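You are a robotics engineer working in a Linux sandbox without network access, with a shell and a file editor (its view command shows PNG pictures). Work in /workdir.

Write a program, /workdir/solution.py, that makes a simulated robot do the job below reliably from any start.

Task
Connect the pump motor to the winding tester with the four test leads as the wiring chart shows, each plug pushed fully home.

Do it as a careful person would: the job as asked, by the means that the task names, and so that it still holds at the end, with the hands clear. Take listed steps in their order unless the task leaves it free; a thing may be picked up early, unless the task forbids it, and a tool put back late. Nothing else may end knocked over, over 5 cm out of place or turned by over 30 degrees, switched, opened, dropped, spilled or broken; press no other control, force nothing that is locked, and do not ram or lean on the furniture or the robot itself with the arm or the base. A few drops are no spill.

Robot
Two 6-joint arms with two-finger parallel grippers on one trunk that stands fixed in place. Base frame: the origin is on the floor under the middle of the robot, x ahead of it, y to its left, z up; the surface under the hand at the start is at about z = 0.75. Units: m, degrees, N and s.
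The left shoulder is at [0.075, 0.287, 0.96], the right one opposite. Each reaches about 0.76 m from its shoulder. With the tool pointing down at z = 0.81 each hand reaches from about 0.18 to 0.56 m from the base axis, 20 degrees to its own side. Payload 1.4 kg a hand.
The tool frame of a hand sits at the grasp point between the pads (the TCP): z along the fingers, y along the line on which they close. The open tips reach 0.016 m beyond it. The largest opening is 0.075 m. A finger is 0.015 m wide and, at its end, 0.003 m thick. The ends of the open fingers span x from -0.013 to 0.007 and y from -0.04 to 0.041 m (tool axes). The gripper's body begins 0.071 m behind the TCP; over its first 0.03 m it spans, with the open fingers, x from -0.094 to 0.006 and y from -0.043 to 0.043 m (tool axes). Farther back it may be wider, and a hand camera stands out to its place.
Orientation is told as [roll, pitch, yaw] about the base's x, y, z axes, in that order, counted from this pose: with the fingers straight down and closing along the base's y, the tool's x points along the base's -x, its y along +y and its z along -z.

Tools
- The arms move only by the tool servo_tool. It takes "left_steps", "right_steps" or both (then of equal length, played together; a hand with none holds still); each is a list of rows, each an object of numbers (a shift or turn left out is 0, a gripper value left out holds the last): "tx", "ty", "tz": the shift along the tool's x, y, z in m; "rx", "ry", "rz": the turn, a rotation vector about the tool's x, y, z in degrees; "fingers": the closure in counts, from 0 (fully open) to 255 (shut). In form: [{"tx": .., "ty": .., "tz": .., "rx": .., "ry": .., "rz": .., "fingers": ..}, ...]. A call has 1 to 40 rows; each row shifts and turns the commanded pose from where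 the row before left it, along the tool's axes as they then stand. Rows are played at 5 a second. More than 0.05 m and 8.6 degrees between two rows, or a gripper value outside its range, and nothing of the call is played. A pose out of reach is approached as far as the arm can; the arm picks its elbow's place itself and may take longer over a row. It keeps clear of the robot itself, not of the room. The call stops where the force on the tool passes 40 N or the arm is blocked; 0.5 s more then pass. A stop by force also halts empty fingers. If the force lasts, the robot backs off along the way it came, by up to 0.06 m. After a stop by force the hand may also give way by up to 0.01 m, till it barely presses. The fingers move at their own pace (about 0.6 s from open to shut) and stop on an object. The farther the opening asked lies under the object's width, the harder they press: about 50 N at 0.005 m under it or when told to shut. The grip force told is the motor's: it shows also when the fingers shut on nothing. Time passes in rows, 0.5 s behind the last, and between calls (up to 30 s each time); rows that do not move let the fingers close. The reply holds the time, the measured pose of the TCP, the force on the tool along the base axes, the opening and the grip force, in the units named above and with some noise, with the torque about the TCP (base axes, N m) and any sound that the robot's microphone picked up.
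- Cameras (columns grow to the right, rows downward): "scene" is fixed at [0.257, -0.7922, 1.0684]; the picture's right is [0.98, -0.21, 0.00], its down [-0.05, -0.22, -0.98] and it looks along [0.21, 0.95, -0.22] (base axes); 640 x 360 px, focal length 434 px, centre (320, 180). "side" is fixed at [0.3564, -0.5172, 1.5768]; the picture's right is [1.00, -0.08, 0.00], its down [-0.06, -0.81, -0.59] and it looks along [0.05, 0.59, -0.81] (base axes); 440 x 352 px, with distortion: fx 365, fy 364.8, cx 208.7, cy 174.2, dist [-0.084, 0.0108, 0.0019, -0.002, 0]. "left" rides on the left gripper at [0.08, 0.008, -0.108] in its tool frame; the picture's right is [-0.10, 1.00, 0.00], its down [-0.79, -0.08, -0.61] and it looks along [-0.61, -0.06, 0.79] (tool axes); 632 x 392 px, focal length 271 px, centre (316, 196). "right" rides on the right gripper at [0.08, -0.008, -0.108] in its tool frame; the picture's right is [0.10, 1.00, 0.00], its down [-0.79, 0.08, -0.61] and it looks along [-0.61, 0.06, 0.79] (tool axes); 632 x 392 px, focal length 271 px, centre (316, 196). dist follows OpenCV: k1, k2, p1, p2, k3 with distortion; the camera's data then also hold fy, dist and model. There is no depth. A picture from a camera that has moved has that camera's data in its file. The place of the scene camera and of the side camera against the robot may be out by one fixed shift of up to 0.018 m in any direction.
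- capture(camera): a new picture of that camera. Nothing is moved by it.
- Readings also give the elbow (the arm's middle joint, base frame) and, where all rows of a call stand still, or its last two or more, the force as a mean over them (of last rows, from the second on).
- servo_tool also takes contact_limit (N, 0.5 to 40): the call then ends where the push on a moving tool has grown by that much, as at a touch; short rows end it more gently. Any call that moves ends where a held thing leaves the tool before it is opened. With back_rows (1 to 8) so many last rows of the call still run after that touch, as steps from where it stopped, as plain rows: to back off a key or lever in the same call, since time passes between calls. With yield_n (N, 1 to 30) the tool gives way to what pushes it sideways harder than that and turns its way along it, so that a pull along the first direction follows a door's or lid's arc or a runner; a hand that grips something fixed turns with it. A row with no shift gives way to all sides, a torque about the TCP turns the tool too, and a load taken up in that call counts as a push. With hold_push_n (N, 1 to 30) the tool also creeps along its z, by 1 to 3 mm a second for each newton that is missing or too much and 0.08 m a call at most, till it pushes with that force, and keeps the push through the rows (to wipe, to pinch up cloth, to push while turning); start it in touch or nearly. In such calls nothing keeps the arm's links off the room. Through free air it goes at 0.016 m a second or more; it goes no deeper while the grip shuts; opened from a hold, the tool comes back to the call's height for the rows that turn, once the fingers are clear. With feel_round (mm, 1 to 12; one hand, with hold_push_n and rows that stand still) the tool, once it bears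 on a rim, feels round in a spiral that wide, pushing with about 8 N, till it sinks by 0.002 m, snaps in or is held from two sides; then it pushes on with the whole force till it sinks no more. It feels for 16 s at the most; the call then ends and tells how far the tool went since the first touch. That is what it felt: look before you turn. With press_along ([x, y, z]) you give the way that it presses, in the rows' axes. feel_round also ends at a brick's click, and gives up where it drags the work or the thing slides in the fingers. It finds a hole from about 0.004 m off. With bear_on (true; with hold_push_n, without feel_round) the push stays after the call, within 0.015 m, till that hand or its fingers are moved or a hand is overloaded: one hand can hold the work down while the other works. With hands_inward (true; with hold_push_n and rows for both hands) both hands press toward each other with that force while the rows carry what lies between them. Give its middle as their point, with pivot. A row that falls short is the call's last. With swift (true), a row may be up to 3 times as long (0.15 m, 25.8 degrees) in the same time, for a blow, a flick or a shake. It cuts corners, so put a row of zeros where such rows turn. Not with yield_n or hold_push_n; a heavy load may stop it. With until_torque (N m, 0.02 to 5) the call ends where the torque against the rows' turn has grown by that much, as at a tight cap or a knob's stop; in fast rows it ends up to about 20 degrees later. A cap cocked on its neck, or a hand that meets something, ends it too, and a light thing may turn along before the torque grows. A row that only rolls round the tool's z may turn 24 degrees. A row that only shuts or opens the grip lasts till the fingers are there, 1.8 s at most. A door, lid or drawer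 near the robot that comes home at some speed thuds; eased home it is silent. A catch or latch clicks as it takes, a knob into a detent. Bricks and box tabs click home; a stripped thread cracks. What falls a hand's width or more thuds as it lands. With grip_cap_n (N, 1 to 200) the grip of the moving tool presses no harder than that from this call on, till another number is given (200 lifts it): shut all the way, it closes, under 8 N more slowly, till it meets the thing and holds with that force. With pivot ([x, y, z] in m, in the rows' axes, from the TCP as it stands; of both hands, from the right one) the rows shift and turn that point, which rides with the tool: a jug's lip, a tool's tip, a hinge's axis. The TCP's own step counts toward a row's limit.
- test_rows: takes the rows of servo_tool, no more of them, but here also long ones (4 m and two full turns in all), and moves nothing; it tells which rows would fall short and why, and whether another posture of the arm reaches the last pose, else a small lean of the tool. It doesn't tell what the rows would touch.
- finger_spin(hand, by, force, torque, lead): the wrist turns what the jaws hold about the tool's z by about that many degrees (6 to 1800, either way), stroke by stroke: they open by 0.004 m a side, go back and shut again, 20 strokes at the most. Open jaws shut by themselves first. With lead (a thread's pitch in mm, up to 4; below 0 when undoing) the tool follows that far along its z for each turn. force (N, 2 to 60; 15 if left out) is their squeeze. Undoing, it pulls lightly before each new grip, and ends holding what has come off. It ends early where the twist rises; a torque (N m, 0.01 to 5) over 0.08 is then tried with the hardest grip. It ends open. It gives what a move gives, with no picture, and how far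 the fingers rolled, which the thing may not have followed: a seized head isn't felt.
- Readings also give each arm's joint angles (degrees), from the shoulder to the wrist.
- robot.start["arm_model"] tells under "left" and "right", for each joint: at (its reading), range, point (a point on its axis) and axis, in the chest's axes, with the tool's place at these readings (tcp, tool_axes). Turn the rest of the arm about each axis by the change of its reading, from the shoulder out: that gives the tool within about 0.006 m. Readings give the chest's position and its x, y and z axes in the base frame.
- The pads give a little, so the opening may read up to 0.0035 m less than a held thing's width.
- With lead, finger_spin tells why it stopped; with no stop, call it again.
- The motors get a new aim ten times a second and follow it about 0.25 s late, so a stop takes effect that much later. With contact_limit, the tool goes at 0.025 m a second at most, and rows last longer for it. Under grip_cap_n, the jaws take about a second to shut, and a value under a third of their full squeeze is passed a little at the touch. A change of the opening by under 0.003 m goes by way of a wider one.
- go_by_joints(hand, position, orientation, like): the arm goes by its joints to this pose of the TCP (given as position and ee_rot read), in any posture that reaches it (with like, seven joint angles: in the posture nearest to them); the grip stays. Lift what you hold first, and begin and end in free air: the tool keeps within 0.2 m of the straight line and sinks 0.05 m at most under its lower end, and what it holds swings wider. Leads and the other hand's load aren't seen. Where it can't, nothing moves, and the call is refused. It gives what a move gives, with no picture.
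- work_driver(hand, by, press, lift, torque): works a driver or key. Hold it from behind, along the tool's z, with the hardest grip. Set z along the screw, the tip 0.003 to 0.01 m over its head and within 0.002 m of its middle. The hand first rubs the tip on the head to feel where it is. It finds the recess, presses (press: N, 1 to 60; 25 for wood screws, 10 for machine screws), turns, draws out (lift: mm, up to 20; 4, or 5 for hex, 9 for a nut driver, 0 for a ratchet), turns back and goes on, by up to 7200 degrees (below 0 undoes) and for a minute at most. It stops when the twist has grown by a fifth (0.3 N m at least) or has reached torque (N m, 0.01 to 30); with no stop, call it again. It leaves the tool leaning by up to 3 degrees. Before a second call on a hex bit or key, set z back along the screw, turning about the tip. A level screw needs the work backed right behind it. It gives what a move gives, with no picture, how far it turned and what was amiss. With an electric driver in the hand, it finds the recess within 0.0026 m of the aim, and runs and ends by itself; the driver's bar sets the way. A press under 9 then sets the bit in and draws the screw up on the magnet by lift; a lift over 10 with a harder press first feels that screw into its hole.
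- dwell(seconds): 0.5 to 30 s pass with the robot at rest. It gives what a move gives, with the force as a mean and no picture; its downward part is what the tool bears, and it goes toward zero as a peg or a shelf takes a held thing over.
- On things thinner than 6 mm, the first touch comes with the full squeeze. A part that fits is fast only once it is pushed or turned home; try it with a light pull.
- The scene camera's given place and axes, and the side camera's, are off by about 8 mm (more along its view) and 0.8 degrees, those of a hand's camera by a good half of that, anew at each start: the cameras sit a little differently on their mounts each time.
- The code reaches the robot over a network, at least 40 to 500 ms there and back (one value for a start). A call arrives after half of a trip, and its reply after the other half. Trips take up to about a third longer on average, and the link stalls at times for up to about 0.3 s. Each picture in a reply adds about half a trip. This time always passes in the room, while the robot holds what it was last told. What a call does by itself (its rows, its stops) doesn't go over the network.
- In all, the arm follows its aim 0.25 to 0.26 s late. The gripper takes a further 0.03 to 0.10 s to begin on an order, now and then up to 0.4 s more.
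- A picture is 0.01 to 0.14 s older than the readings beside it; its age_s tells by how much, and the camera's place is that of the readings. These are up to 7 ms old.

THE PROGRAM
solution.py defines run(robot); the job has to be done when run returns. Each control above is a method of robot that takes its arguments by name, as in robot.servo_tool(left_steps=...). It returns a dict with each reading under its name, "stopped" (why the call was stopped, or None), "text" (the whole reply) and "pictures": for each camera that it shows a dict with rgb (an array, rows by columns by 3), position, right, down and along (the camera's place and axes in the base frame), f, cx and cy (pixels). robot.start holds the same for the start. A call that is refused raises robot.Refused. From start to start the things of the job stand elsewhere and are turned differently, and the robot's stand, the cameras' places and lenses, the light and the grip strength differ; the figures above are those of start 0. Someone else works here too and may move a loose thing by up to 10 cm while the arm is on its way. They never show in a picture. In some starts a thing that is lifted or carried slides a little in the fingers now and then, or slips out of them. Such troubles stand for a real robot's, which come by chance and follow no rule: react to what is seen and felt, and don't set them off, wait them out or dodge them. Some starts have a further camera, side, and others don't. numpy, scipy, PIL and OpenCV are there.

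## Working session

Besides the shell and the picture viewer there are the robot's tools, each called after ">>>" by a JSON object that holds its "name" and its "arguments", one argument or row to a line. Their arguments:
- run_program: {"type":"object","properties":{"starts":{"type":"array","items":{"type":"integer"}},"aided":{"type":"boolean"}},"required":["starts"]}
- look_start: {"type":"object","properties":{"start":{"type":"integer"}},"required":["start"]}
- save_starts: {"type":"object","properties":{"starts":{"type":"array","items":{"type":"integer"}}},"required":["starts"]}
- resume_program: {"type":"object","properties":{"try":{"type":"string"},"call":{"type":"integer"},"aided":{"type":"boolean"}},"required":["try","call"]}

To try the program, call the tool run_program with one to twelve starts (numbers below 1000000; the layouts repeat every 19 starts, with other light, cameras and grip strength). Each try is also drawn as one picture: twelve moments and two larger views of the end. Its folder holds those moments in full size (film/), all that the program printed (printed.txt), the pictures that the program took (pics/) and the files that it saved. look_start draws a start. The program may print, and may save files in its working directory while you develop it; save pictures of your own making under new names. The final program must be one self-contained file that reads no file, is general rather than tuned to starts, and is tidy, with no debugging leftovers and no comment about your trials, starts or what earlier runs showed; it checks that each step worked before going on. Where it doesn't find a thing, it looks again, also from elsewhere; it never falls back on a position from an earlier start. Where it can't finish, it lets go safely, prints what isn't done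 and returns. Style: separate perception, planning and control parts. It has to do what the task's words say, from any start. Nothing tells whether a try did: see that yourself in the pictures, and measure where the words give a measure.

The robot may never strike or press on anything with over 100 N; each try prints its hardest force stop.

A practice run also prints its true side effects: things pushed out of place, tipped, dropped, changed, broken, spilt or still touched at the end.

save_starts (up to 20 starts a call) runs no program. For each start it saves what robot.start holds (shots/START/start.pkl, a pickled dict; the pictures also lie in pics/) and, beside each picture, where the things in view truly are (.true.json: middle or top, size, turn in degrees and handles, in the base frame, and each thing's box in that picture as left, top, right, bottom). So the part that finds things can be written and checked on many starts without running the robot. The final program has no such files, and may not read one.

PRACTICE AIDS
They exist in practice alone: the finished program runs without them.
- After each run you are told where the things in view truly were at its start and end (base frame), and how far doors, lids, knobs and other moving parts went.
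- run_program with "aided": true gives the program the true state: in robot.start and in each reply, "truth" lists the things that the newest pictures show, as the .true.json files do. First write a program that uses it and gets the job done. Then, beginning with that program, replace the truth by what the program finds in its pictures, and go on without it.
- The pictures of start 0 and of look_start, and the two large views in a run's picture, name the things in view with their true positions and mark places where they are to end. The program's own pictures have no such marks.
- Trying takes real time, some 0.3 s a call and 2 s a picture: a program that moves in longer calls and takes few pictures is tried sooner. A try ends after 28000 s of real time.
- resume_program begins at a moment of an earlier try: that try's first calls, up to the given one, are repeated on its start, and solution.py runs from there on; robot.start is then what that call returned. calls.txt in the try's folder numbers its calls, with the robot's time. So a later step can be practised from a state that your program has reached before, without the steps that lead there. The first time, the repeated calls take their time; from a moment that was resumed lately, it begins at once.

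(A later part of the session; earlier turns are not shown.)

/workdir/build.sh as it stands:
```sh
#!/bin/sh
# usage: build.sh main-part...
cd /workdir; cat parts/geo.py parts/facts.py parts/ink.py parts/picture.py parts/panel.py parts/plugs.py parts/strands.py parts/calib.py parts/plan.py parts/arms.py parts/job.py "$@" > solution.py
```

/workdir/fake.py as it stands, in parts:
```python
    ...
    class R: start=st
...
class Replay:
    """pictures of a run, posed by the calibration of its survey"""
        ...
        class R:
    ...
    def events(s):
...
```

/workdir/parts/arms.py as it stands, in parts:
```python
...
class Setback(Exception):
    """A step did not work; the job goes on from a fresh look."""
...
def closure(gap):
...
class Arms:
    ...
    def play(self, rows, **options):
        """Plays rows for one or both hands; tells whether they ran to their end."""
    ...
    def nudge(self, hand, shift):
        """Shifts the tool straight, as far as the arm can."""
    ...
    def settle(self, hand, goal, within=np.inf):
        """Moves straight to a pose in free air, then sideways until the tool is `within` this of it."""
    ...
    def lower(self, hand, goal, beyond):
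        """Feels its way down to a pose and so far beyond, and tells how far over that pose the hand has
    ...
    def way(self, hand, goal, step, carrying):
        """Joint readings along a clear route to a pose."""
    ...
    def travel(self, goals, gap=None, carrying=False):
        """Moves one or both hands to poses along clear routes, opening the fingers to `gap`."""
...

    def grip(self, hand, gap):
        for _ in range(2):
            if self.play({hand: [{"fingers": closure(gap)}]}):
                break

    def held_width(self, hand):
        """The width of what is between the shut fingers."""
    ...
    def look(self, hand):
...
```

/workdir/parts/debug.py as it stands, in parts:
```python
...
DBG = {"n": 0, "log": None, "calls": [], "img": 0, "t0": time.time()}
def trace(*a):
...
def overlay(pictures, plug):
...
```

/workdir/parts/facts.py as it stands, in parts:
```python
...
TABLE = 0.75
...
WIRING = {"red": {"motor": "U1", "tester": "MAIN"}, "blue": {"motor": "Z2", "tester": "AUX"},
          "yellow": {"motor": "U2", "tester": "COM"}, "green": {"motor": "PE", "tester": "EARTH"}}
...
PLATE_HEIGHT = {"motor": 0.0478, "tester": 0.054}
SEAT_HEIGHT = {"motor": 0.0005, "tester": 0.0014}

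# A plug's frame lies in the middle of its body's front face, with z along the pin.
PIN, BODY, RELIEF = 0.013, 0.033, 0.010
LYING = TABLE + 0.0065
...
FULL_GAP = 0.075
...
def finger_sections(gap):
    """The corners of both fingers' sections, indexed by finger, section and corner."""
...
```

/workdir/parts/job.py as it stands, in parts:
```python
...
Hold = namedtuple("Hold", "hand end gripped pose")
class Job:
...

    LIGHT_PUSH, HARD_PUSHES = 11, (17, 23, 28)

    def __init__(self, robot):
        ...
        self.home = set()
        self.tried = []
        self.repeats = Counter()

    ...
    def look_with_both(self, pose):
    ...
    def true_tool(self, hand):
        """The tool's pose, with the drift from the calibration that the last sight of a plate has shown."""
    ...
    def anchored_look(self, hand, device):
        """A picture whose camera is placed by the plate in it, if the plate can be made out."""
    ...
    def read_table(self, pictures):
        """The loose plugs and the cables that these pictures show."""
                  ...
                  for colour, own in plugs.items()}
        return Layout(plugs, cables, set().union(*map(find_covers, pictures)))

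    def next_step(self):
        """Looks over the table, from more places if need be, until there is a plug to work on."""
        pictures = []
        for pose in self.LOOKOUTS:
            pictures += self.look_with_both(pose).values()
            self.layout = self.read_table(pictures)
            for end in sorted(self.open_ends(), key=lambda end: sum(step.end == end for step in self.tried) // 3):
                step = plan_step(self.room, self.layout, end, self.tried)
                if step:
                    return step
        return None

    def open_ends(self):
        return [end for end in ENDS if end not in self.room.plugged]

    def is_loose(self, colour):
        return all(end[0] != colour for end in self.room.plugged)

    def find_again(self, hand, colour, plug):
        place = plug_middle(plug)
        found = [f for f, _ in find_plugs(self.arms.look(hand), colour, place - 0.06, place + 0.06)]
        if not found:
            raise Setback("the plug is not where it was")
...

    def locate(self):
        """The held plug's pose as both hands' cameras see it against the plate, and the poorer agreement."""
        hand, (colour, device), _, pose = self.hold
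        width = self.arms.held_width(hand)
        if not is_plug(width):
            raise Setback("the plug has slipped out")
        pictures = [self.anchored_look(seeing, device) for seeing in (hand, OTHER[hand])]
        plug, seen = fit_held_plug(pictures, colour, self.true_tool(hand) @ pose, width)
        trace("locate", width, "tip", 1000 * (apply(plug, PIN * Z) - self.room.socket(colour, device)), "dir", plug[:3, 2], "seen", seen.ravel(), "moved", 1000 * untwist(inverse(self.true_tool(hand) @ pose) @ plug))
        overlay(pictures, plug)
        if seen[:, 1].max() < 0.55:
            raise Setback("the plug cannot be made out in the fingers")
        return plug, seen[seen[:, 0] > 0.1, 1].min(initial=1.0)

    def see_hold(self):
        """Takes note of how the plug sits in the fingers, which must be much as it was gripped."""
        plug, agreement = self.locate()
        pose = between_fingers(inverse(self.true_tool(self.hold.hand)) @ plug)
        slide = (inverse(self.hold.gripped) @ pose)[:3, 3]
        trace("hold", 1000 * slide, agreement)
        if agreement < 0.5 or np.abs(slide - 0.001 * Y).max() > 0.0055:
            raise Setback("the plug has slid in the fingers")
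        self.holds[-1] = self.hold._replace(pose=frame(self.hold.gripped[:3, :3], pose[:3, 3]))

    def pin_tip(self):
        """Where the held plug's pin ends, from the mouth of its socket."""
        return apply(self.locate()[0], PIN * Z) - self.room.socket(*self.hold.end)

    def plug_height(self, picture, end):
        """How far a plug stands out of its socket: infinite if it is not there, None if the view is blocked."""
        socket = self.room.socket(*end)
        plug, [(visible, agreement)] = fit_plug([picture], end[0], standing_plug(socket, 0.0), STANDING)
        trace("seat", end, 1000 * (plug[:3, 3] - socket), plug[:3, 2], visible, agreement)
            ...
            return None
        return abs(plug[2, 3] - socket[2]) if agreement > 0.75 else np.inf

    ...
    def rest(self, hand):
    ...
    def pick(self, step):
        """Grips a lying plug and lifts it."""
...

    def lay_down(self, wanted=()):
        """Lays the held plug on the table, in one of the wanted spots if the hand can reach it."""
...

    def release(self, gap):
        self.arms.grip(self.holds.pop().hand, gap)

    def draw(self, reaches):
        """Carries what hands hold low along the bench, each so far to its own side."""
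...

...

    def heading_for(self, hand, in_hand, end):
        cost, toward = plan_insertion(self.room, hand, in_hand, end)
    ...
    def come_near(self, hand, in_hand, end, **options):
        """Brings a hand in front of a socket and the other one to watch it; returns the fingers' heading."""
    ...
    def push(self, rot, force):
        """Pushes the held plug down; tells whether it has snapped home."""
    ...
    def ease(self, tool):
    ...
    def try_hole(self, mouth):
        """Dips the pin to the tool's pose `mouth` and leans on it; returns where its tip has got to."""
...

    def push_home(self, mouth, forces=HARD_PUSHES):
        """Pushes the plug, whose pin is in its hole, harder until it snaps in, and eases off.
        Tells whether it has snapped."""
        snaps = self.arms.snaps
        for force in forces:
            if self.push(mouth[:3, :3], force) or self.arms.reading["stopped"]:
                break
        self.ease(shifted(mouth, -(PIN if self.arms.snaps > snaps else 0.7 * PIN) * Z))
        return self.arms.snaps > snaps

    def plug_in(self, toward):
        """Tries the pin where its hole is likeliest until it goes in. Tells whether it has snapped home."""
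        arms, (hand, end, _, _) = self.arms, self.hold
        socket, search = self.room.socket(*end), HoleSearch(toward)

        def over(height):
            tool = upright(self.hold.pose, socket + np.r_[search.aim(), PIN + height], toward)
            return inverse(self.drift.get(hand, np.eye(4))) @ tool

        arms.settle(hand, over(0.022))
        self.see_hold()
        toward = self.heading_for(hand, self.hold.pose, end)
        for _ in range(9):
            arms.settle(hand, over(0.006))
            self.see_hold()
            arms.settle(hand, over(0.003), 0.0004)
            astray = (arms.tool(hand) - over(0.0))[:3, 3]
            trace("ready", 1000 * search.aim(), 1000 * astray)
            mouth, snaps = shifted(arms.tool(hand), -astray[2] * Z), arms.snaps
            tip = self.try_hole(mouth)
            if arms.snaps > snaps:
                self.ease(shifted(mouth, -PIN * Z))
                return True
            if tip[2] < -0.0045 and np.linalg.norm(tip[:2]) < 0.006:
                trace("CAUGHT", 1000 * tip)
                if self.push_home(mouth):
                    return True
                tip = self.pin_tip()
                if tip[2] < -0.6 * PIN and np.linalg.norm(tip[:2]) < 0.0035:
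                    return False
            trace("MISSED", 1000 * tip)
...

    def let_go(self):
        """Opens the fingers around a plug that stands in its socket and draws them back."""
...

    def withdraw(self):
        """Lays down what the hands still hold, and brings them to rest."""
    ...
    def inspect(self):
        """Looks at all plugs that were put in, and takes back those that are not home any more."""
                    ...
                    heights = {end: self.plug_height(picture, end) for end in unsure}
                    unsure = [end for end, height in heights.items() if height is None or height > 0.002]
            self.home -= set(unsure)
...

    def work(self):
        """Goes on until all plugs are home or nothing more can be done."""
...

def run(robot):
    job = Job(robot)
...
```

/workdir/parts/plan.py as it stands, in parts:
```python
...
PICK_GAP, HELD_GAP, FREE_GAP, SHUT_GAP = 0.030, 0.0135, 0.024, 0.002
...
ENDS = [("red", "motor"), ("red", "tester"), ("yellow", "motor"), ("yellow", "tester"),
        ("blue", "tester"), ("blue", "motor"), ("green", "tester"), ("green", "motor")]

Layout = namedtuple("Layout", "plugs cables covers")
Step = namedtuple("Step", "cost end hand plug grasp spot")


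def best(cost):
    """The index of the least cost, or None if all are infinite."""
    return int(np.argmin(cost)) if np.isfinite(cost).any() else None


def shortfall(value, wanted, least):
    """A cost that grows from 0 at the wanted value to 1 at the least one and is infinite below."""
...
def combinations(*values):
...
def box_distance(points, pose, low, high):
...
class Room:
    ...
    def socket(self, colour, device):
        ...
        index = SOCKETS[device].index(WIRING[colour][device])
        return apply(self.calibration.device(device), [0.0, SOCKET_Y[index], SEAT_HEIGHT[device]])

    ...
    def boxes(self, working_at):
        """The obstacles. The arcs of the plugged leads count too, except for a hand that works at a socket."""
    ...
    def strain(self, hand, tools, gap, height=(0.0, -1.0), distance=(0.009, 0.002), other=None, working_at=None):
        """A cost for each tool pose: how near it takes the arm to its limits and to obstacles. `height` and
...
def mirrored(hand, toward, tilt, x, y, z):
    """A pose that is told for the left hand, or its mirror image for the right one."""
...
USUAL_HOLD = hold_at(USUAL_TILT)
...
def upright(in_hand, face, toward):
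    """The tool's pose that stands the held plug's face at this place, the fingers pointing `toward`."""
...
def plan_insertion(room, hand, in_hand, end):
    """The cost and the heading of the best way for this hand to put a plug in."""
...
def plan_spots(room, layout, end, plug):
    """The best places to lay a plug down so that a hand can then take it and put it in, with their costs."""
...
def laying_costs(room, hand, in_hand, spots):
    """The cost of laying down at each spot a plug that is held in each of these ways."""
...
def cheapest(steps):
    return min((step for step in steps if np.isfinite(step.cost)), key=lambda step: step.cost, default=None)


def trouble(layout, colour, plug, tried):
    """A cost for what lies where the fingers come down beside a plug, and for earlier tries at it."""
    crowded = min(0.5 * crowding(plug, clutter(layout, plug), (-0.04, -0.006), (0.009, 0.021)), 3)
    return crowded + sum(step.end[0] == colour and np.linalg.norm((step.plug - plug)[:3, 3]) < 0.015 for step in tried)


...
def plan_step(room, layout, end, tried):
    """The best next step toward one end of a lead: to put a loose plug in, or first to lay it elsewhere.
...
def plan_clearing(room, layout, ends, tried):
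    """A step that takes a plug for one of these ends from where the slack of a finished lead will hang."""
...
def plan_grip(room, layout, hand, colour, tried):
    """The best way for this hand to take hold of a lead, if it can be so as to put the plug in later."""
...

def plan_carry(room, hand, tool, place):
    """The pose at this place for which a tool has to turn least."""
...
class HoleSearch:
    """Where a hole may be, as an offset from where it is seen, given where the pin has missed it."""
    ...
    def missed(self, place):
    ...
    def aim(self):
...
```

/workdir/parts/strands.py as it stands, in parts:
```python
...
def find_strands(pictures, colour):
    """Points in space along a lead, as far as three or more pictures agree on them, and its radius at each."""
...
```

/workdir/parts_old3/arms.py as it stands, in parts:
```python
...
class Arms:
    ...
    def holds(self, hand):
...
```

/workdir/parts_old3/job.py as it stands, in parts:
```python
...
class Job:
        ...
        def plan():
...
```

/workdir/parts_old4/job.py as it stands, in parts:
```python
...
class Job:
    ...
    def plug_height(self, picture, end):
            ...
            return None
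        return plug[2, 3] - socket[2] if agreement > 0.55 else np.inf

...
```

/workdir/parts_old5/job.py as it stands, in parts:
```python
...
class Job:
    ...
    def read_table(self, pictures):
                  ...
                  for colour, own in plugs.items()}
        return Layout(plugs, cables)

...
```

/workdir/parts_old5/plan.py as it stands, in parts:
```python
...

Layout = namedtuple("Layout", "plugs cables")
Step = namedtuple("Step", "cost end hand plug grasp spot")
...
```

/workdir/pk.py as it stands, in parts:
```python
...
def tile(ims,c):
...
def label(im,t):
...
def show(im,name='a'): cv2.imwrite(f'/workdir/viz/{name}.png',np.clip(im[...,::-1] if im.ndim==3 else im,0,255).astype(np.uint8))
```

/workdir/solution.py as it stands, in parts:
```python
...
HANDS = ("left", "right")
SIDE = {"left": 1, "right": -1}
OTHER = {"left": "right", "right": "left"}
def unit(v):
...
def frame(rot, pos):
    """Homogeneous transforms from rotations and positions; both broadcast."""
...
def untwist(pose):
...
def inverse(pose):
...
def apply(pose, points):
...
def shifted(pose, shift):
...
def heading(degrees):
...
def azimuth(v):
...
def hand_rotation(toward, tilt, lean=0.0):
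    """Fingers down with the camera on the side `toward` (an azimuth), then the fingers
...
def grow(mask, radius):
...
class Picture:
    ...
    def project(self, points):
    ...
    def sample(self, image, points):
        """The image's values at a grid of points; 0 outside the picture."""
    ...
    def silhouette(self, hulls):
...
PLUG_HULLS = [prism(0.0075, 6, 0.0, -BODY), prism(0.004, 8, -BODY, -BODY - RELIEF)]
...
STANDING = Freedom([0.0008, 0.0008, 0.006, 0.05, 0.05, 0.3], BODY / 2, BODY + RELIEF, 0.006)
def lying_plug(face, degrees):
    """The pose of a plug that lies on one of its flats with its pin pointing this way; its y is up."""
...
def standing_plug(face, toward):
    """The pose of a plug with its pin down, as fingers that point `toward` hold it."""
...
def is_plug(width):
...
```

```bash
cd /workdir && cat >> parts/strands.py <<'E'


def direction_at(strands, point):
    """The way a lead runs at one of its points, toward the side on which less of it lies; None if unclear."""
    offsets = strands[:, :3] - point
    distances = np.linalg.norm(offsets, axis=1)
    near = offsets[distances < 0.011]
    _, spread, axes = np.linalg.svd(near - near.mean(0))
    if len(near) < 6 or spread[0] < 2.2 * spread[1]:
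        return None
    return axes[0] * (-1 if offsets[(0.04 < distances) & (distances < 0.09)].sum(0) @ axes[0] > 0 else 1)


def is_crossed(pictures, plug, socket):
    """Whether a cable passes between a socket and the face of the plug that hovers over it."""
    offsets = 0.001 * np.mgrid[-8:9, -8:9, 2:18].reshape(3, -1).T
    places = socket + offsets[None, np.linalg.norm(offsets[:, :2], axis=1) < 0.0085]
    shown = [picture.free & ~grow(picture.silhouette([apply(plug, hull) for hull in PLUG_HULLS]), 2) for picture in pictures]
    return any(np.all([picture.sample(picture.masks[colour] & own, places) > 0.5
                       for picture, own in zip(pictures, shown)], 0).sum() > 15 for colour in WIRING)
E
python3 - <<'E'
import re
def sub(f,a,b,n=1):
    s=open(f).read(); assert s.count(a)>=1,(f,a); open(f,'w').write(s.replace(a,b) if n==0 else s.replace(a,b,n))
F='parts/facts.py'
sub(F,'SEAT_HEIGHT = {"motor": 0.0005, "tester": 0.0014}\n','SEAT = 0.0006  # from a plate to the face of a plug that is home\nPROUD = 0.0013  # a plug that stands higher than that is not home\n')
P='parts/plan.py'
sub(P,'SEAT_HEIGHT[device]','SEAT')
sub(P,'''Step = namedtuple("Step", "cost end hand plug grasp spot")
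''','''Step = namedtuple("Step", "cost end hand plug grasp spot")
Fetch = namedtuple("Fetch", "cost end hand plug tool gap")
FETCH_COST = 15.0

# Strokes (x, y from a socket, in its plate's frame) with which a pin takes a cable out of the way.
SWEEPS = [((0.012, 0.0), (-0.055, 0.0)), ((0.004, 0.014), (-0.03, -0.018)),
          ((0.004, -0.014), (-0.03, 0.018)), ((-0.014, 0.0), (0.013, 0.0))]
''')
sub(P,'''    return crowded + sum(step.end[0] == colour and np.linalg.norm((step.plug - plug)[:3, 3]) < 0.015 for step in tried)
''','''    return crowded + tries_at(plug[:3, 3], colour, tried) ** 4
''')
sub(P,'''def trouble(layout''','''def tries_at(place, colour, tried):
    return sum(step.end[0] == colour and np.linalg.norm(step.plug[:3, 3] - place) < 0.028 for step in tried)


def trouble(layout''')
sub(P,'''def plan_carry(''','''def loose_part(room, strands, end):
    """The points of a lead that lie clear of the devices and of its plugged end, and how far each is from a
    loose plug. If no plug shows, it is taken to be beyond the point that is farthest from the other socket."""
    other = next(other for other in ENDS if other[0] == end[0] and other != end)
    offsets = strands[:, :3] - room.socket(*other)
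    arc = (np.linalg.norm(offsets[:, :2], axis=1) < 0.06) & (offsets[:, 2] > 0.03) & (other in room.plugged)
    keep = ~arc & (np.min([box_distance(strands[:, :3], *box) for box in room.boxes(end)], 0) > 0.003)
    strands, offsets = strands[keep], offsets[keep]
    plugs = strands[strands[:, 3] > 0.0048]
    if not len(plugs):
        plugs = strands[np.argsort(np.linalg.norm(offsets, axis=1))[-1:]]
    return strands, cKDTree(plugs[:, :3]).query(strands[:, :3])[0]


def strand_grasps(point, radius, along, own, others):
    """Tool poses with the fingers astride a lead at this point, their gap, and a cost for each: for a
    crooked or shallow grip, and for other strands under or between the fingers."""
    gap = 2 * radius + 0.013
    toward, tilt, lean, depth = combinations(range(0, 360, 15), range(-30, 61, 15), (-20, 0, 20), (0.003, 0.008))
    rots = hand_rotation(toward, tilt, lean)
    room_below = point[2] - TABLE - np.abs(np.sin(np.radians(lean))) * gap / 2
    depth = np.minimum(depth, room_below / -rots[:, 2, 2])
    across, ahead = np.abs(along @ rots)[:, 1:].T
    cost = (across / 0.2) ** 2 + shortfall(1 - ahead, 0.6, 0.38) + shortfall(depth, 0.008, 0.0005)
    cost += (tilt / 60) ** 2 + (lean / 25) ** 2
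    few = np.argsort(cost)[:min(60, (cost < 4).sum())]
    tools = frame(rots[few], point + rots[few, :, 2] * depth[few, None] - rots[few] @ [0.0015, 0.0, 0.016])
    cost = cost[few]
    for strands, nearest in ((own, radius + 0.004), (others, 0.0)):
        x, y, z = np.moveaxis(apply(inverse(tools), strands[np.linalg.norm(strands - point, axis=1) < 0.06]), -1, 0)
        hit = (0.5 * z - 0.018 < x) & (x < 0.011) & (z < 0.02) & (nearest <= np.abs(y)) & (np.abs(y) < gap / 2 + 0.007)
        cost = cost + np.minimum(0.4 * hit.sum(-1), 4)
    return tools, gap, cost


def plan_fetch(room, strands, end, fetched):
    """The best way to take a lead whose plug cannot be picked up as it lies: by the cable near that plug,
    or by the plug however it stands. The piece that is gripped then counts as a plug to be laid down."""
    own, from_plug = loose_part(room, strands[end[0]], end)
    others = np.vstack([points[:, :3] for colour, points in strands.items() if colour != end[0]])
    spaced = np.unique(np.round(own[:, :3] / 0.01), axis=0, return_index=True)[1]
    remote = [25 * from_plug[i] + 2 * tries_at(own[i, :3], end[0], fetched) for i in spaced]
    options = []
    for penalty, (*point, radius) in sorted(zip(remote, own[spaced].tolist()))[:70]:
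        point = np.array(point)
        along = direction_at(own, point)
        if along is None or radius > 0.0085:
            continue
        tools, gap, costs = strand_grasps(point, radius, along, own[:, :3], others)
        for hand in HANDS if len(tools) else ():
            cost = costs + sum(room.strain(hand, shifted(tools, up * Z), gap, (0.0, -0.002), (0.005, 0.001), working_at=end)
                               for up in (0.0, 0.05))
            tool = tools[cost.argmin()]
            up = unit(along * (along @ tool[:3, 2]) - tool[:3, 2])
            piece = frame(np.stack([np.cross(up, along), up, along], -1), point + along * BODY / 2)
            options.append(Fetch(FETCH_COST + penalty + cost.min(), end, hand, piece, tool, gap))
    return cheapest(options)


def plan_carry(''')
sub(P,'if np.isfinite(step.cost))','if step and np.isfinite(step.cost))')
A='parts/arms.py'
sub(A,'''    def grip(self, hand, gap):
        for _ in range(2):
            if self.play({hand: [{"fingers": closure(gap)}]}):
''','''    def grip(self, hand, gap, **options):
        for _ in range(2):
            if self.play({hand: [{"fingers": closure(gap)}]}, **options):
''')
J='parts/job.py'
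sub(J,'''    LIGHT_PUSH, HARD_PUSHES = 11, (17, 23, 28)
''','''    LIGHT_PUSH, HARD_PUSHES, PULL = 11, (17, 23, 28), 16
    LIGHT_GRIP, FULL_GRIP = 9, 200
''')
sub(J,'''        self.tried = []
''','''        self.tried, self.fetched = [], []
        self.covers = None
''')
s=open(J).read()
a=s.index('    def next_step(self):'); b=s.index('    def open_ends(self):')
s=s[:a]+'''    def next_step(self):
        """Looks over the table, from more places if need be, for a way to go on with the next open end.
        An end that has given much trouble waits for the others."""
        ends = sorted(self.open_ends(), key=lambda end: sum(step.end == end for step in self.tried + 2 * self.fetched) // 7)
        pictures = []
        for pose in self.LOOKOUTS if ends else ():
            pictures += self.look_with_both(pose).values()
            self.layout = self.read_table(pictures)
            if self.covers is None:
                self.covers = set().union(*map(find_covers, pictures))
            step = plan_step(self.room, self.layout, ends[0], self.tried)
            if step and step.cost < FETCH_COST:
                return step
        strands = {colour: find_strands(pictures, colour) for colour in WIRING}
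        for end in ends:
            step = cheapest([plan_step(self.room, self.layout, end, self.tried),
                             plan_fetch(self.room, strands, end, self.fetched)])
            if step:
                return step
        return None

'''+s[b:]
s=s.replace('return Layout(plugs, cables, set().union(*map(find_covers, pictures)))','return Layout(plugs, cables)')
a=s.index('    def locate(self):'); b=s.index('    def plug_height(')
s=s[:a]+'''    def locate(self):
        """The held plug's pose as both hands' cameras see it against the plate, the poorer agreement, and
        whether a cable passes under it."""
        hand, end, _, pose = self.hold
        width = self.arms.held_width(hand)
        if not is_plug(width):
            raise Setback("the plug has slipped out")
        pictures = [self.anchored_look(seeing, end[1]) for seeing in (hand, OTHER[hand])]
        plug, seen = fit_held_plug(pictures, end[0], self.true_tool(hand) @ pose, width)
        trace("locate", width, "tip", 1000 * (apply(plug, PIN * Z) - self.room.socket(*end)), "dir", plug[:3, 2], "seen", seen.ravel(), "moved", 1000 * untwist(inverse(self.true_tool(hand) @ pose) @ plug))
        overlay(pictures, plug)
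        if seen[:, 1].max() < 0.55:
            raise Setback("the plug cannot be made out in the fingers")
        return plug, seen[seen[:, 0] > 0.1, 1].min(initial=1.0), is_crossed(pictures, plug, self.room.socket(*end))

    def see_hold(self):
        """Takes note of how the plug sits in the fingers, which must be much as it was gripped.
        Tells whether a cable passes under it."""
        plug, agreement, crossed = self.locate()
        pose = between_fingers(inverse(self.true_tool(self.hold.hand)) @ plug)
        slide = (inverse(self.hold.gripped) @ pose)[:3, 3]
        trace("hold", 1000 * slide, agreement, crossed)
        if agreement < 0.5 or np.abs(slide - 0.001 * Y).max() > 0.0055:
            raise Setback("the plug has slid in the fingers")
        self.holds[-1] = self.hold._replace(pose=frame(self.hold.gripped[:3, :3], pose[:3, 3]))
        return crossed

    def pin_tip(self):
        """Where the held plug's pin ends, from the mouth of its socket."""
        return apply(self.locate()[0], PIN * Z) - self.room.socket(*self.hold.end)

'''+s[b:]
s=s.replace('return abs(plug[2, 3] - socket[2]) if agreement','return plug[2, 3] - socket[2] if agreement')
s=s.replace('''    def lay_down(self, wanted=()):''','''    def fetch(self, step):
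        """Takes a lead by its cable, lightly enough for it to slip if it is caught, and lays it in the open."""
        arms, hand = self.arms, step.hand
        self.fetched.append(step)
        self.tried = [earlier for earlier in self.tried if earlier.end[0] != step.end[0]]
        trace("FETCH", step.cost, step.end, hand, plug_middle(step.plug), step.plug[:3, 2], step.tool[:3, 2], step.gap)
        self.rest(OTHER[hand])
        arms.travel({hand: shifted(step.tool, 0.05 * Z)}, gap=step.gap)
        arms.settle(hand, shifted(step.tool, 0.02 * Z), 0.0012)
        overlay([arms.look(hand)], step.plug)
        arms.lower(hand, step.tool, 0.004)
        arms.grip(hand, 0.0, grip_cap_n=self.LIGHT_GRIP)
        trace("fetching", 1000 * (arms.tool(hand) - step.tool)[:3, 3], arms.gap(hand))
        in_hand = inverse(step.tool) @ step.plug
        self.holds.append(Hold(hand, step.end, in_hand, in_hand))
        arms.nudge(hand, 0.05 * Z)
        overlay([arms.look(hand)], arms.tool(hand) @ in_hand)
        self.lay_down()

    def lay_down(self, wanted=()):''')
s=s.replace('self.arms.grip(self.holds.pop().hand, gap)','self.arms.grip(self.holds.pop().hand, gap, grip_cap_n=self.FULL_GRIP)')
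a=s.index('    def draw(self, reaches):'); b=s.index('    def heading_for(')
s=s[:a]+'''    def draw(self, hand, reach, height=0.11):
        """The pose in which a hand holds its plug over the bench, so far to its own side."""
        return plan_carry(self.room, hand, self.arms.tool(hand), [0.35, SIDE[hand] * reach, TABLE + height])

    def uncover(self, under, over):
        """Draws a lead off the one that it lies across, and lays it down to the side. If they are woven
        together, the other hand draws the lower one the other way, and keeps it."""
        arms, outer = self.arms, "left" if self.layout.cables[over][:, 1].mean() > 0 else "right"
        inner, side = OTHER[outer], SIDE[outer]
        self.repeats[under, over] += 1
        step = plan_grip(self.room, self.layout, outer, over, self.tried)
        trace("UNTANGLE", under, over, outer, (over, under) in self.covers)
        if not step:
            raise Setback("the upper lead cannot be gripped")
        self.pick(step)
        arms.travel({outer: self.draw(outer, side * step.plug[1, 3] + 0.38)}, carrying=True)
        if (over, under) in self.covers:
            arms.travel({inner: mirrored(inner, *self.MIDDLE_LOOKOUT)}, gap=FULL_GAP)
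            self.layout = self.read_table([arms.look(inner)])
            step = plan_grip(self.room, self.layout, inner, under, self.tried)
            if step:
                self.pick(step)
        for reach in (0.6, 0.76):
            arms.travel({hold.hand: self.draw(outer, reach) if hold.hand == outer else self.draw(inner, reach - 0.4, 0.15)
                         for hold in self.holds}, carrying=True)
        self.covers -= {(under, over), (over, under)}
        self.holds.reverse()
        self.lay_down(lying_plug([0.41, side * 0.32, LYING], np.array([-105.0, -90, -75]) * side))
        self.rest(outer)

'''+s[b:]
a=s.index('    def push_home(self'); b=s.index('    def let_go(')
s=s[:a]+'''    def push_home(self, mouth, forces=HARD_PUSHES):
        """Pushes the plug, whose pin is in its hole, harder until it has snapped in and bears on the plate,
        and eases off."""
        snaps = self.arms.snaps
        for force in forces:
            self.push(mouth[:3, :3], force)
            if self.arms.reading["stopped"] or self.arms.snaps > snaps and force >= self.HARD_PUSHES[1]:
                break
        self.ease(shifted(mouth, -PIN * Z))
        return self.arms.snaps > snaps

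    def sweep(self, mouth):
        """Draws the pin along the plate, across the socket, to take a cable away from there."""
        hand, end, _, _ = self.hold
        first, last = SWEEPS[self.repeats["sweep", end] % len(SWEEPS)]
        self.repeats["sweep", end] += 1
        trace("SWEEP", first, last)
        for place in ((0, 0, 0.022), (*first, 0.022), (*first, 0.0), (*last, 0.0), (*last, 0.005)):
            goal = shifted(mouth, self.calibration.device(end[1])[:3, :3] @ place)
            self.arms.nudge(hand, (goal - self.arms.tool(hand))[:3, 3])
            trace("swept", 1000 * (self.arms.tool(hand) - mouth)[:3, 3])

    def plug_in(self, toward, crossed):
        """Clears the socket of cables and tries the pin where its hole is likeliest until it goes in.
        Tells whether it has snapped home."""
        arms, (hand, end, _, _) = self.arms, self.hold
        socket, search = self.room.socket(*end), HoleSearch(toward)

        def over(height):
            tool = upright(self.hold.pose, socket + np.r_[search.aim(), PIN + height], toward)
            return inverse(self.drift.get(hand, np.eye(4))) @ tool

        def hover(height):
            arms.settle(hand, over(height))
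            return self.see_hold()

        hover(0.022)
        toward = self.heading_for(hand, self.hold.pose, end)
        crossed = crossed or hover(0.006)
        for _ in SWEEPS:
            if crossed:
                self.sweep(over(0.0))
                crossed = hover(0.006)
        for _ in range(5):
            arms.settle(hand, over(0.003), 0.0004)
            astray = (arms.tool(hand) - over(0.0))[:3, 3]
            trace("ready", 1000 * search.aim(), 1000 * astray)
            mouth, snaps = shifted(arms.tool(hand), -astray[2] * Z), arms.snaps
            tip = self.try_hole(mouth)
            if arms.snaps > snaps:
                self.push_home(mouth, self.HARD_PUSHES[:2])
                return True
            if tip[2] < -0.0042 and np.linalg.norm(tip[:2]) < 0.006:
                trace("CAUGHT", 1000 * tip)
                if self.push_home(mouth):
                    return True
                tip = self.pin_tip()
                if tip[2] < -0.6 * PIN and np.linalg.norm(tip[:2]) < 0.0035:
                    return False
            trace("MISSED", 1000 * tip)
            self.ease(shifted(mouth, 0.003 * Z))
            search.missed(search.aim() + astray[:2])
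            hover(0.006)
        raise Setback("the pin does not find its hole")

'''+s[b:]
a=s.index('    def let_go(self):'); b=s.index('    def withdraw(')
s=s[:a]+'''    def let_go(self, snapped):
        """Opens the fingers around a plug that stands in its socket, draws them back and sees that it is home."""
        arms, (hand, end, _, _) = self.arms, self.hold
        self.room.plugged.add(end)
        self.release(FREE_GAP)
        back = -unit(arms.tool(hand)[:3, 2] * [1, 1, 0])
        arms.nudge(hand, 0.035 * back + 0.004 * Z)
        arms.nudge(hand, 0.04 * back + 0.04 * Z)
        height = self.plug_height(self.anchored_look(OTHER[hand], end[1]), end)
        self.calibration.fit()
        if not (snapped if height is None else height < PROUD):
            raise Setback("the plug is not home")
        self.home.add(end)
        trace("HOME", end)

    def insert(self, toward, crossed=False):
        """Puts the held plug in the socket that the hand has come near."""
        arms, (hand, end, _, _) = self.arms, self.hold
        try:
            snapped = self.plug_in(toward, crossed)
        except Setback:
            if not is_plug(arms.gap(hand)):
                self.room.plugged.add(end)
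                self.release(FREE_GAP)
            arms.nudge(hand, 0.02 * Z)
            arms.nudge(hand, 0.01 * Z - 0.05 * heading(toward))
            raise
        self.let_go(snapped)

    def reseat(self, end):
        """Grips a plug that stands in its socket anew and pushes it home. If that has not helped before,
        a cable may be caught under it, so it is pulled out and put in again."""
        arms, socket = self.arms, self.room.socket(*end)
        self.repeats[end] += 1
        hand = min(HANDS, key=lambda hand: plan_insertion(self.room, hand, USUAL_HOLD, end)[0])
        toward = self.come_near(hand, USUAL_HOLD, end, gap=PICK_GAP)
        pictures = [self.anchored_look(seeing, end[1]) for seeing in (hand, OTHER[hand])]
        plug, seen = fit_plug(pictures, end[0], standing_plug(socket + 0.004 * Z, 0.0), STANDING)
        trace("reseat", 1000 * (plug[:3, 3] - socket), plug[:3, 2], seen.ravel())
        overlay(pictures, plug)
        if seen[:, 1].max() < 0.7:
            self.room.plugged.remove(end)
            raise Setback("the plug is out of its socket")
        if seen[:, 1].min() > 0.8 and plug[2, 3] - socket[2] < PROUD / 2:
            self.home.add(end)
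            return
        tool = inverse(self.drift.get(hand, np.eye(4))) @ upright(USUAL_HOLD, plug[:3, 3], toward)
        arms.settle(hand, shifted(tool, -0.03 * tool[:3, 2]), 0.0015)
        arms.settle(hand, tool, 0.0015)
        arms.grip(hand, 0.0)
        self.holds.append(Hold(hand, end, USUAL_HOLD, USUAL_HOLD))
        mouth = shifted(arms.tool(hand), (socket[2] + PIN - plug[2, 3]) * Z)
        gripped = is_plug(arms.held_width(hand))
        if gripped and self.repeats[end] > 1:
            arms.push(hand, mouth, USUAL_HOLD[:3, 3], -self.PULL)
            trace("PULLED", 1000 * (arms.tool(hand) - mouth)[:3, 3])
            self.ease(shifted(mouth, 0.022 * Z))
            self.room.plugged.remove(end)
            self.insert(toward, crossed=True)
        else:
            self.let_go(gripped and self.push_home(mouth, (self.LIGHT_PUSH, *self.HARD_PUSHES)))

'''+s[b:]
s=s.replace('height is None or height > 0.002]','height is None or height > PROUD]')
a=s.index('    def work(self):'); b=s.index('def run(robot):')
s=s[:a]+'''    def carry_out(self, step):
        """Does a step, or first what has to come before it."""
        colour = step.end[0]
        covering = [over for under, over in sorted(self.covers) if under == colour and self.is_loose(under)
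                    and self.is_loose(over) and self.repeats[under, over] < 2]
        if isinstance(step, Fetch):
            self.fetch(step)
        elif covering:
            self.uncover(colour, covering[0])
        else:
            later = [end for end in ENDS[4:] if end[0] != colour and self.is_loose(end[0])]
            step = plan_clearing(self.room, self.layout, later, self.tried) or step
            self.pick(step)
            if step.spot is not None:
                self.lay_down([step.spot])
        if self.holds:
            hand, end, gripped, _ = self.hold
            self.insert(self.come_near(hand, gripped, end, carrying=True))

    def work(self):
        """Goes on until all plugs are home or nothing more can be done."""
        for _ in range(40):
            try:
                self.withdraw()
                if len(self.home) == len(ENDS):
                    self.inspect()
                    if len(self.home) == len(ENDS):
                        return
                proud = [end for end in ENDS if end in self.room.plugged - self.home and self.repeats[end] < 4]
                step = None if proud else self.next_step()
                if proud:
                    self.reseat(proud[0])
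                elif step:
                    self.carry_out(step)
                else:
                    return
            except (Setback, self.arms.robot.Refused) as setback:
                trace("SETBACK", setback)


'''+s[b:]
open(J,'w').write(s)
sub(P,'"plugs cables covers"','"plugs cables"')
E
./build.sh parts/debug.py
cat > t64.py <<'E'
from t60 import *
import solution as S
S.DBG['log']=open('/dev/null','w')
ims=[]
for a in sys.argv[1:]:
    p,r,n,c,d,k=a.split(':'); R=Replay(f'{p}_start{r}'); P=views(R,int(n),int(k)); J=R.J
    for m,kind,hand,end,l in R.events():
        if kind=='HOME' and m<int(n): J.room.plugged.add(eval(re.search(r"\(.*\)",l)[0]))
    end=[e for e in ENDS if e[0][0]==c and e[1][0]==d][0]
    St={c:find_strands(P,c) for c in COL}; t=time.time(); F=[]
    for i in range(3):
        f=plan_fetch(J.room,St,end,F)
        if f is None: print(a,'none'); break
        F.append(f); print(a,'%.1fs cost %.1f'%(time.time()-t,f.cost),f.hand,plug_middle(f.plug).round(3),f.plug[:3,2].round(1),'tool z',f.tool[:3,2].round(1),'gap %.3f'%f.gap,end=' '); t=time.time()
        lay=J.read_table(P[:2]); costs,spots=plan_spots(J.room,lay,end,f.plug); tot=costs+laying_costs(J.room,f.hand,inverse(f.tool)@f.plug,spots); i=best(tot)
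        print(i is not None and (tot[i].round(1),spots[i][:2,3].round(2),azimuth(spots[i][:3,2]).round()))
    im=P[0].rgb.copy()
    for f in F[:1]:
        for s in finger_sections(f.gap): cv2.polylines(im,[cv2.convexHull(np.int32(P[0].project(apply(f.tool,s[:3].reshape(-1,3)))))],True,(255,255,255),1)
    ims.append(np.vstack([pk.label(cv2.resize(im,(640,392)),a),plot(St,[plug_middle(f.plug) for f in F])]))
pk.show(pk.tile(ims,3))
E
python3 t64.py 016:124:318:y:t:12 016:140:512:r:t:12 016:138:593:g:t:4 013:119:400:g:m:10 013:121:369:g:m:10
```

```text
016:124:318:y:t:12 1.0s cost 15.1 right [ 0.486 -0.066  0.764] [-0.4 -0.7 -0.6] tool z [ 0.1  0.2 -1. ] gap 0.028 (np.float64(0.7), array([ 0.42, -0.18]), np.float64(-80.0))
016:124:318:y:t:12 2.1s cost 15.5 left [0.469 0.133 0.778] [-0.7  0.7 -0.4] tool z [ 0.2 -0.2 -1. ] gap 0.019 (np.float64(1.7), array([0.32, 0.05]), np.float64(120.0))
016:124:318:y:t:12 2.1s cost 15.9 left [0.458 0.109 0.776] [-0.8  0.2 -0.5] tool z [ 0.2 -0.1 -1. ] gap 0.019 (np.float64(1.7), array([0.32, 0.05]), np.float64(120.0))
016:140:512:r:t:12 0.6s cost 15.4 left [0.511 0.379 0.786] [-0.7  0.4 -0.6] tool z [ 0.2 -0.1 -1. ] gap 0.017 (np.float64(2.0), array([0.32, 0.19]), np.float64(-120.0))
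016:140:512:r:t:12 1.6s cost 15.9 left [0.525 0.367 0.792] [-0.6  0.7 -0.2] tool z [ 0.  0. -1.] gap 0.017 (np.float64(2.3), array([0.32, 0.21]), np.float64(120.0))
016:140:512:r:t:12 1.6s cost 16.1 left [0.492 0.344 0.772] [-0.5  0.8 -0.2] tool z [ 0.1 -0.2 -1. ] gap 0.017 (np.float64(2.2), array([0.32, 0.21]), np.float64(120.0))
016:138:593:g:t:4 0.6s cost 16.4 right [ 0.41  -0.013  0.754] [0.1 1.  0.1] tool z [ 0.  0. -1.] gap 0.017 (np.float64(1.4), array([0.35, 0.09]), np.float64(120.0))
016:138:593:g:t:4 1.5s cost 17.0 left [ 0.406 -0.035  0.752] [0.2 1.  0. ] tool z [ 0.  0. -1.] gap 0.017 (np.float64(0.7), array([0.39, 0.14]), np.float64(80.0))
016:138:593:g:t:4 1.6s cost 17.5 left [ 0.402 -0.053  0.752] [-0.2 -1.  -0. ] tool z [ 0.  0. -1.] gap 0.017 (np.float64(2.5), array([ 0.32, -0.13]), np.float64(-120.0))
013:119:400:g:m:10 0.9s cost 15.3 left [0.468 0.172 0.77 ] [-0.2  0.6 -0.8] tool z [ 0.1 -0.5 -0.9] gap 0.027 (np.float64(0.6), array([0.39, 0.22]), np.float64(100.0))
013:119:400:g:m:10 1.7s cost 15.3 left [0.47  0.164 0.78 ] [-0.2  0.6 -0.8] tool z [ 0.1 -0.5 -0.9] gap 0.027 (np.float64(0.7), array([0.39, 0.22]), np.float64(100.0))
013:119:400:g:m:10 1.8s cost 15.5 left [0.473 0.156 0.792] [-0.1  0.5 -0.9] tool z [ 0.1 -0.5 -0.9] gap 0.022 (np.float64(0.8), array([0.42, 0.22]), np.float64(80.0))
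013:121:369:g:m:10 0.8s cost 20.4 left [0.481 0.021 0.772] [ 0.3  0.5 -0.8] tool z [-0.1 -0.5 -0.9] gap 0.016 (np.float64(0.7), array([0.39, 0.14]), np.float64(80.0))
013:121:369:g:m:10 1.8s cost 20.9 right [ 0.476 -0.183  0.77 ] [-0.8 -0.2 -0.5] tool z [ 0.2  0.1 -1. ] gap 0.017 (np.float64(2.3), array([0.32, 0.17]), np.float64(120.0))
013:121:369:g:m:10 1.8s cost 21.2 right [ 0.486 -0.181  0.776] [-0.7 -0.1 -0.7] tool z [ 0.5 -0.  -0.9] gap 0.018 (np.float64(2.7), array([ 0.32, -0.05]), np.float64(-120.0))
```

```bash
cd /workdir; ls; wc -l parts/*.py; cat build.sh; cat sm.sh
```

```text
an.py
base.py
build.sh
ds.py
ds012.pkl
ds013.pkl
ds016.pkl
e1.py
e2.py
e3.py
ev.py
exp1.py
exp2.py
exp_base.py
fake.py
ink.pkl
kin.py
lab.py
lim.py
mk.py
mkds.py
mkink.py
mont.py
obs.pkl
ok.py
old_panel.py
oldp.py
parts
parts_old1
parts_old2
parts_old3
parts_old4
parts_old5
parts_old6
pics
pk.py
runs
shots
simflow.py
sm.sh
sol_013.py
sol_016.py
sol_new.py
solution.py
start0
t1.py
t10.py
t11.py
t12.py
t13.py
t14.py
t15.py
t16.py
t17.py
t18.py
t19.py
t2.py
t20.py
t21.py
t22.py
t23.py
t24.py
t25.py
t26.py
t27.py
t28.py
t29.py
t3.py
t30.py
t31.py
t32.py
t33.py
t34.py
t35.py
t36.py
t37.py
t38.pkl
t38.py
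t39.py
t4.py
t40.py
t41.py
t42.pkl
t42.py
t43.py
t44.py
t45.py
t46.py
t47.py
t48.py
t49.py
t5.py
t50.py
t51.py
t52.py
t53.py
t54.py
t55.py
t56.py
t57.py
t58.py
t59.py
t6.py
t60.py
t61.pkl
t61.py
t62.py
t63.py
t64.py
t7.py
t8.py
t9.py
tm.pkl
tm2.py
tmpl.py
tr.py
tr.sh
viz
x1.py
x2.py
   168 parts/arms.py
    77 parts/calib.py
    65 parts/debug.py
    49 parts/facts.py
   175 parts/geo.py
    27 parts/harness.py
    15 parts/ink.py
   543 parts/job.py
   142 parts/panel.py
    99 parts/picture.py
   444 parts/plan.py
   182 parts/plugs.py
    52 parts/strands.py
  2038 total
#!/bin/sh
# usage: build.sh main-part...
cd /workdir; cat parts/geo.py parts/facts.py parts/ink.py parts/picture.py parts/panel.py parts/plugs.py parts/strands.py parts/calib.py parts/plan.py parts/arms.py parts/job.py "$@" > solution.py
#!/bin/sh
# short summary of runs
for d in "$@"; do echo "== $d $(grep -E 'END' runs/$d/trace.txt)"; grep -E "UNTANGLE|STEP|SETBACK|CRASH|CAUGHT|MISSED|HOME|reseat|pushed|passed its limit|left the tool|leaves|thud|laid|blocked" runs/$d/trace.txt | python3 -c "
import sys,re
out=''
for l in sys.stdin:
    n=re.match(r'\[(\d+)\]',l); n=n[1] if n else '?'
    if 'STEP' in l:
        m=re.search(r\"STEP (\S+) \('(\w+)', '(\w+)'\) (\w+)\",l); out+='\n[%s] %s-%s %s c%.1f%s: '%(n,m[2],m[3][0],m[4][0].upper(),float(m[1]),'' if l.strip().endswith('False') else ' MOVE')
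    elif 'UNTANGLE' in l: out+='UNTANGLE(%s) '%' '.join(w[:5] for w in l.split()[2:])
    elif 'MISSED' in l: out+='x'
    elif 'CAUGHT' in l: out+='O '
    elif 'pushed' in l: w=l.split(); out+=w[2]+('! ' if w[3]=='True' else ' ')
    elif 'HOME' in l: out+='HOME '
    elif 'reseat' in l: out+='\n   [%s] reseat '%n
    elif 'laid' in l: out+='laid '
    elif 'SETBACK' in l: out+='<%s:%s> '%(n,l.split('SETBACK ')[1].strip()[:50])
    elif 'thud' in l: out+='THUD%s '%n
    elif 'passed its limit' in l: out+='FSTOP%s '%n
    elif 'left the tool' in l: out+='LOST%s '%n
    else: out+=l[:150]
print(out.strip())
"; done
```

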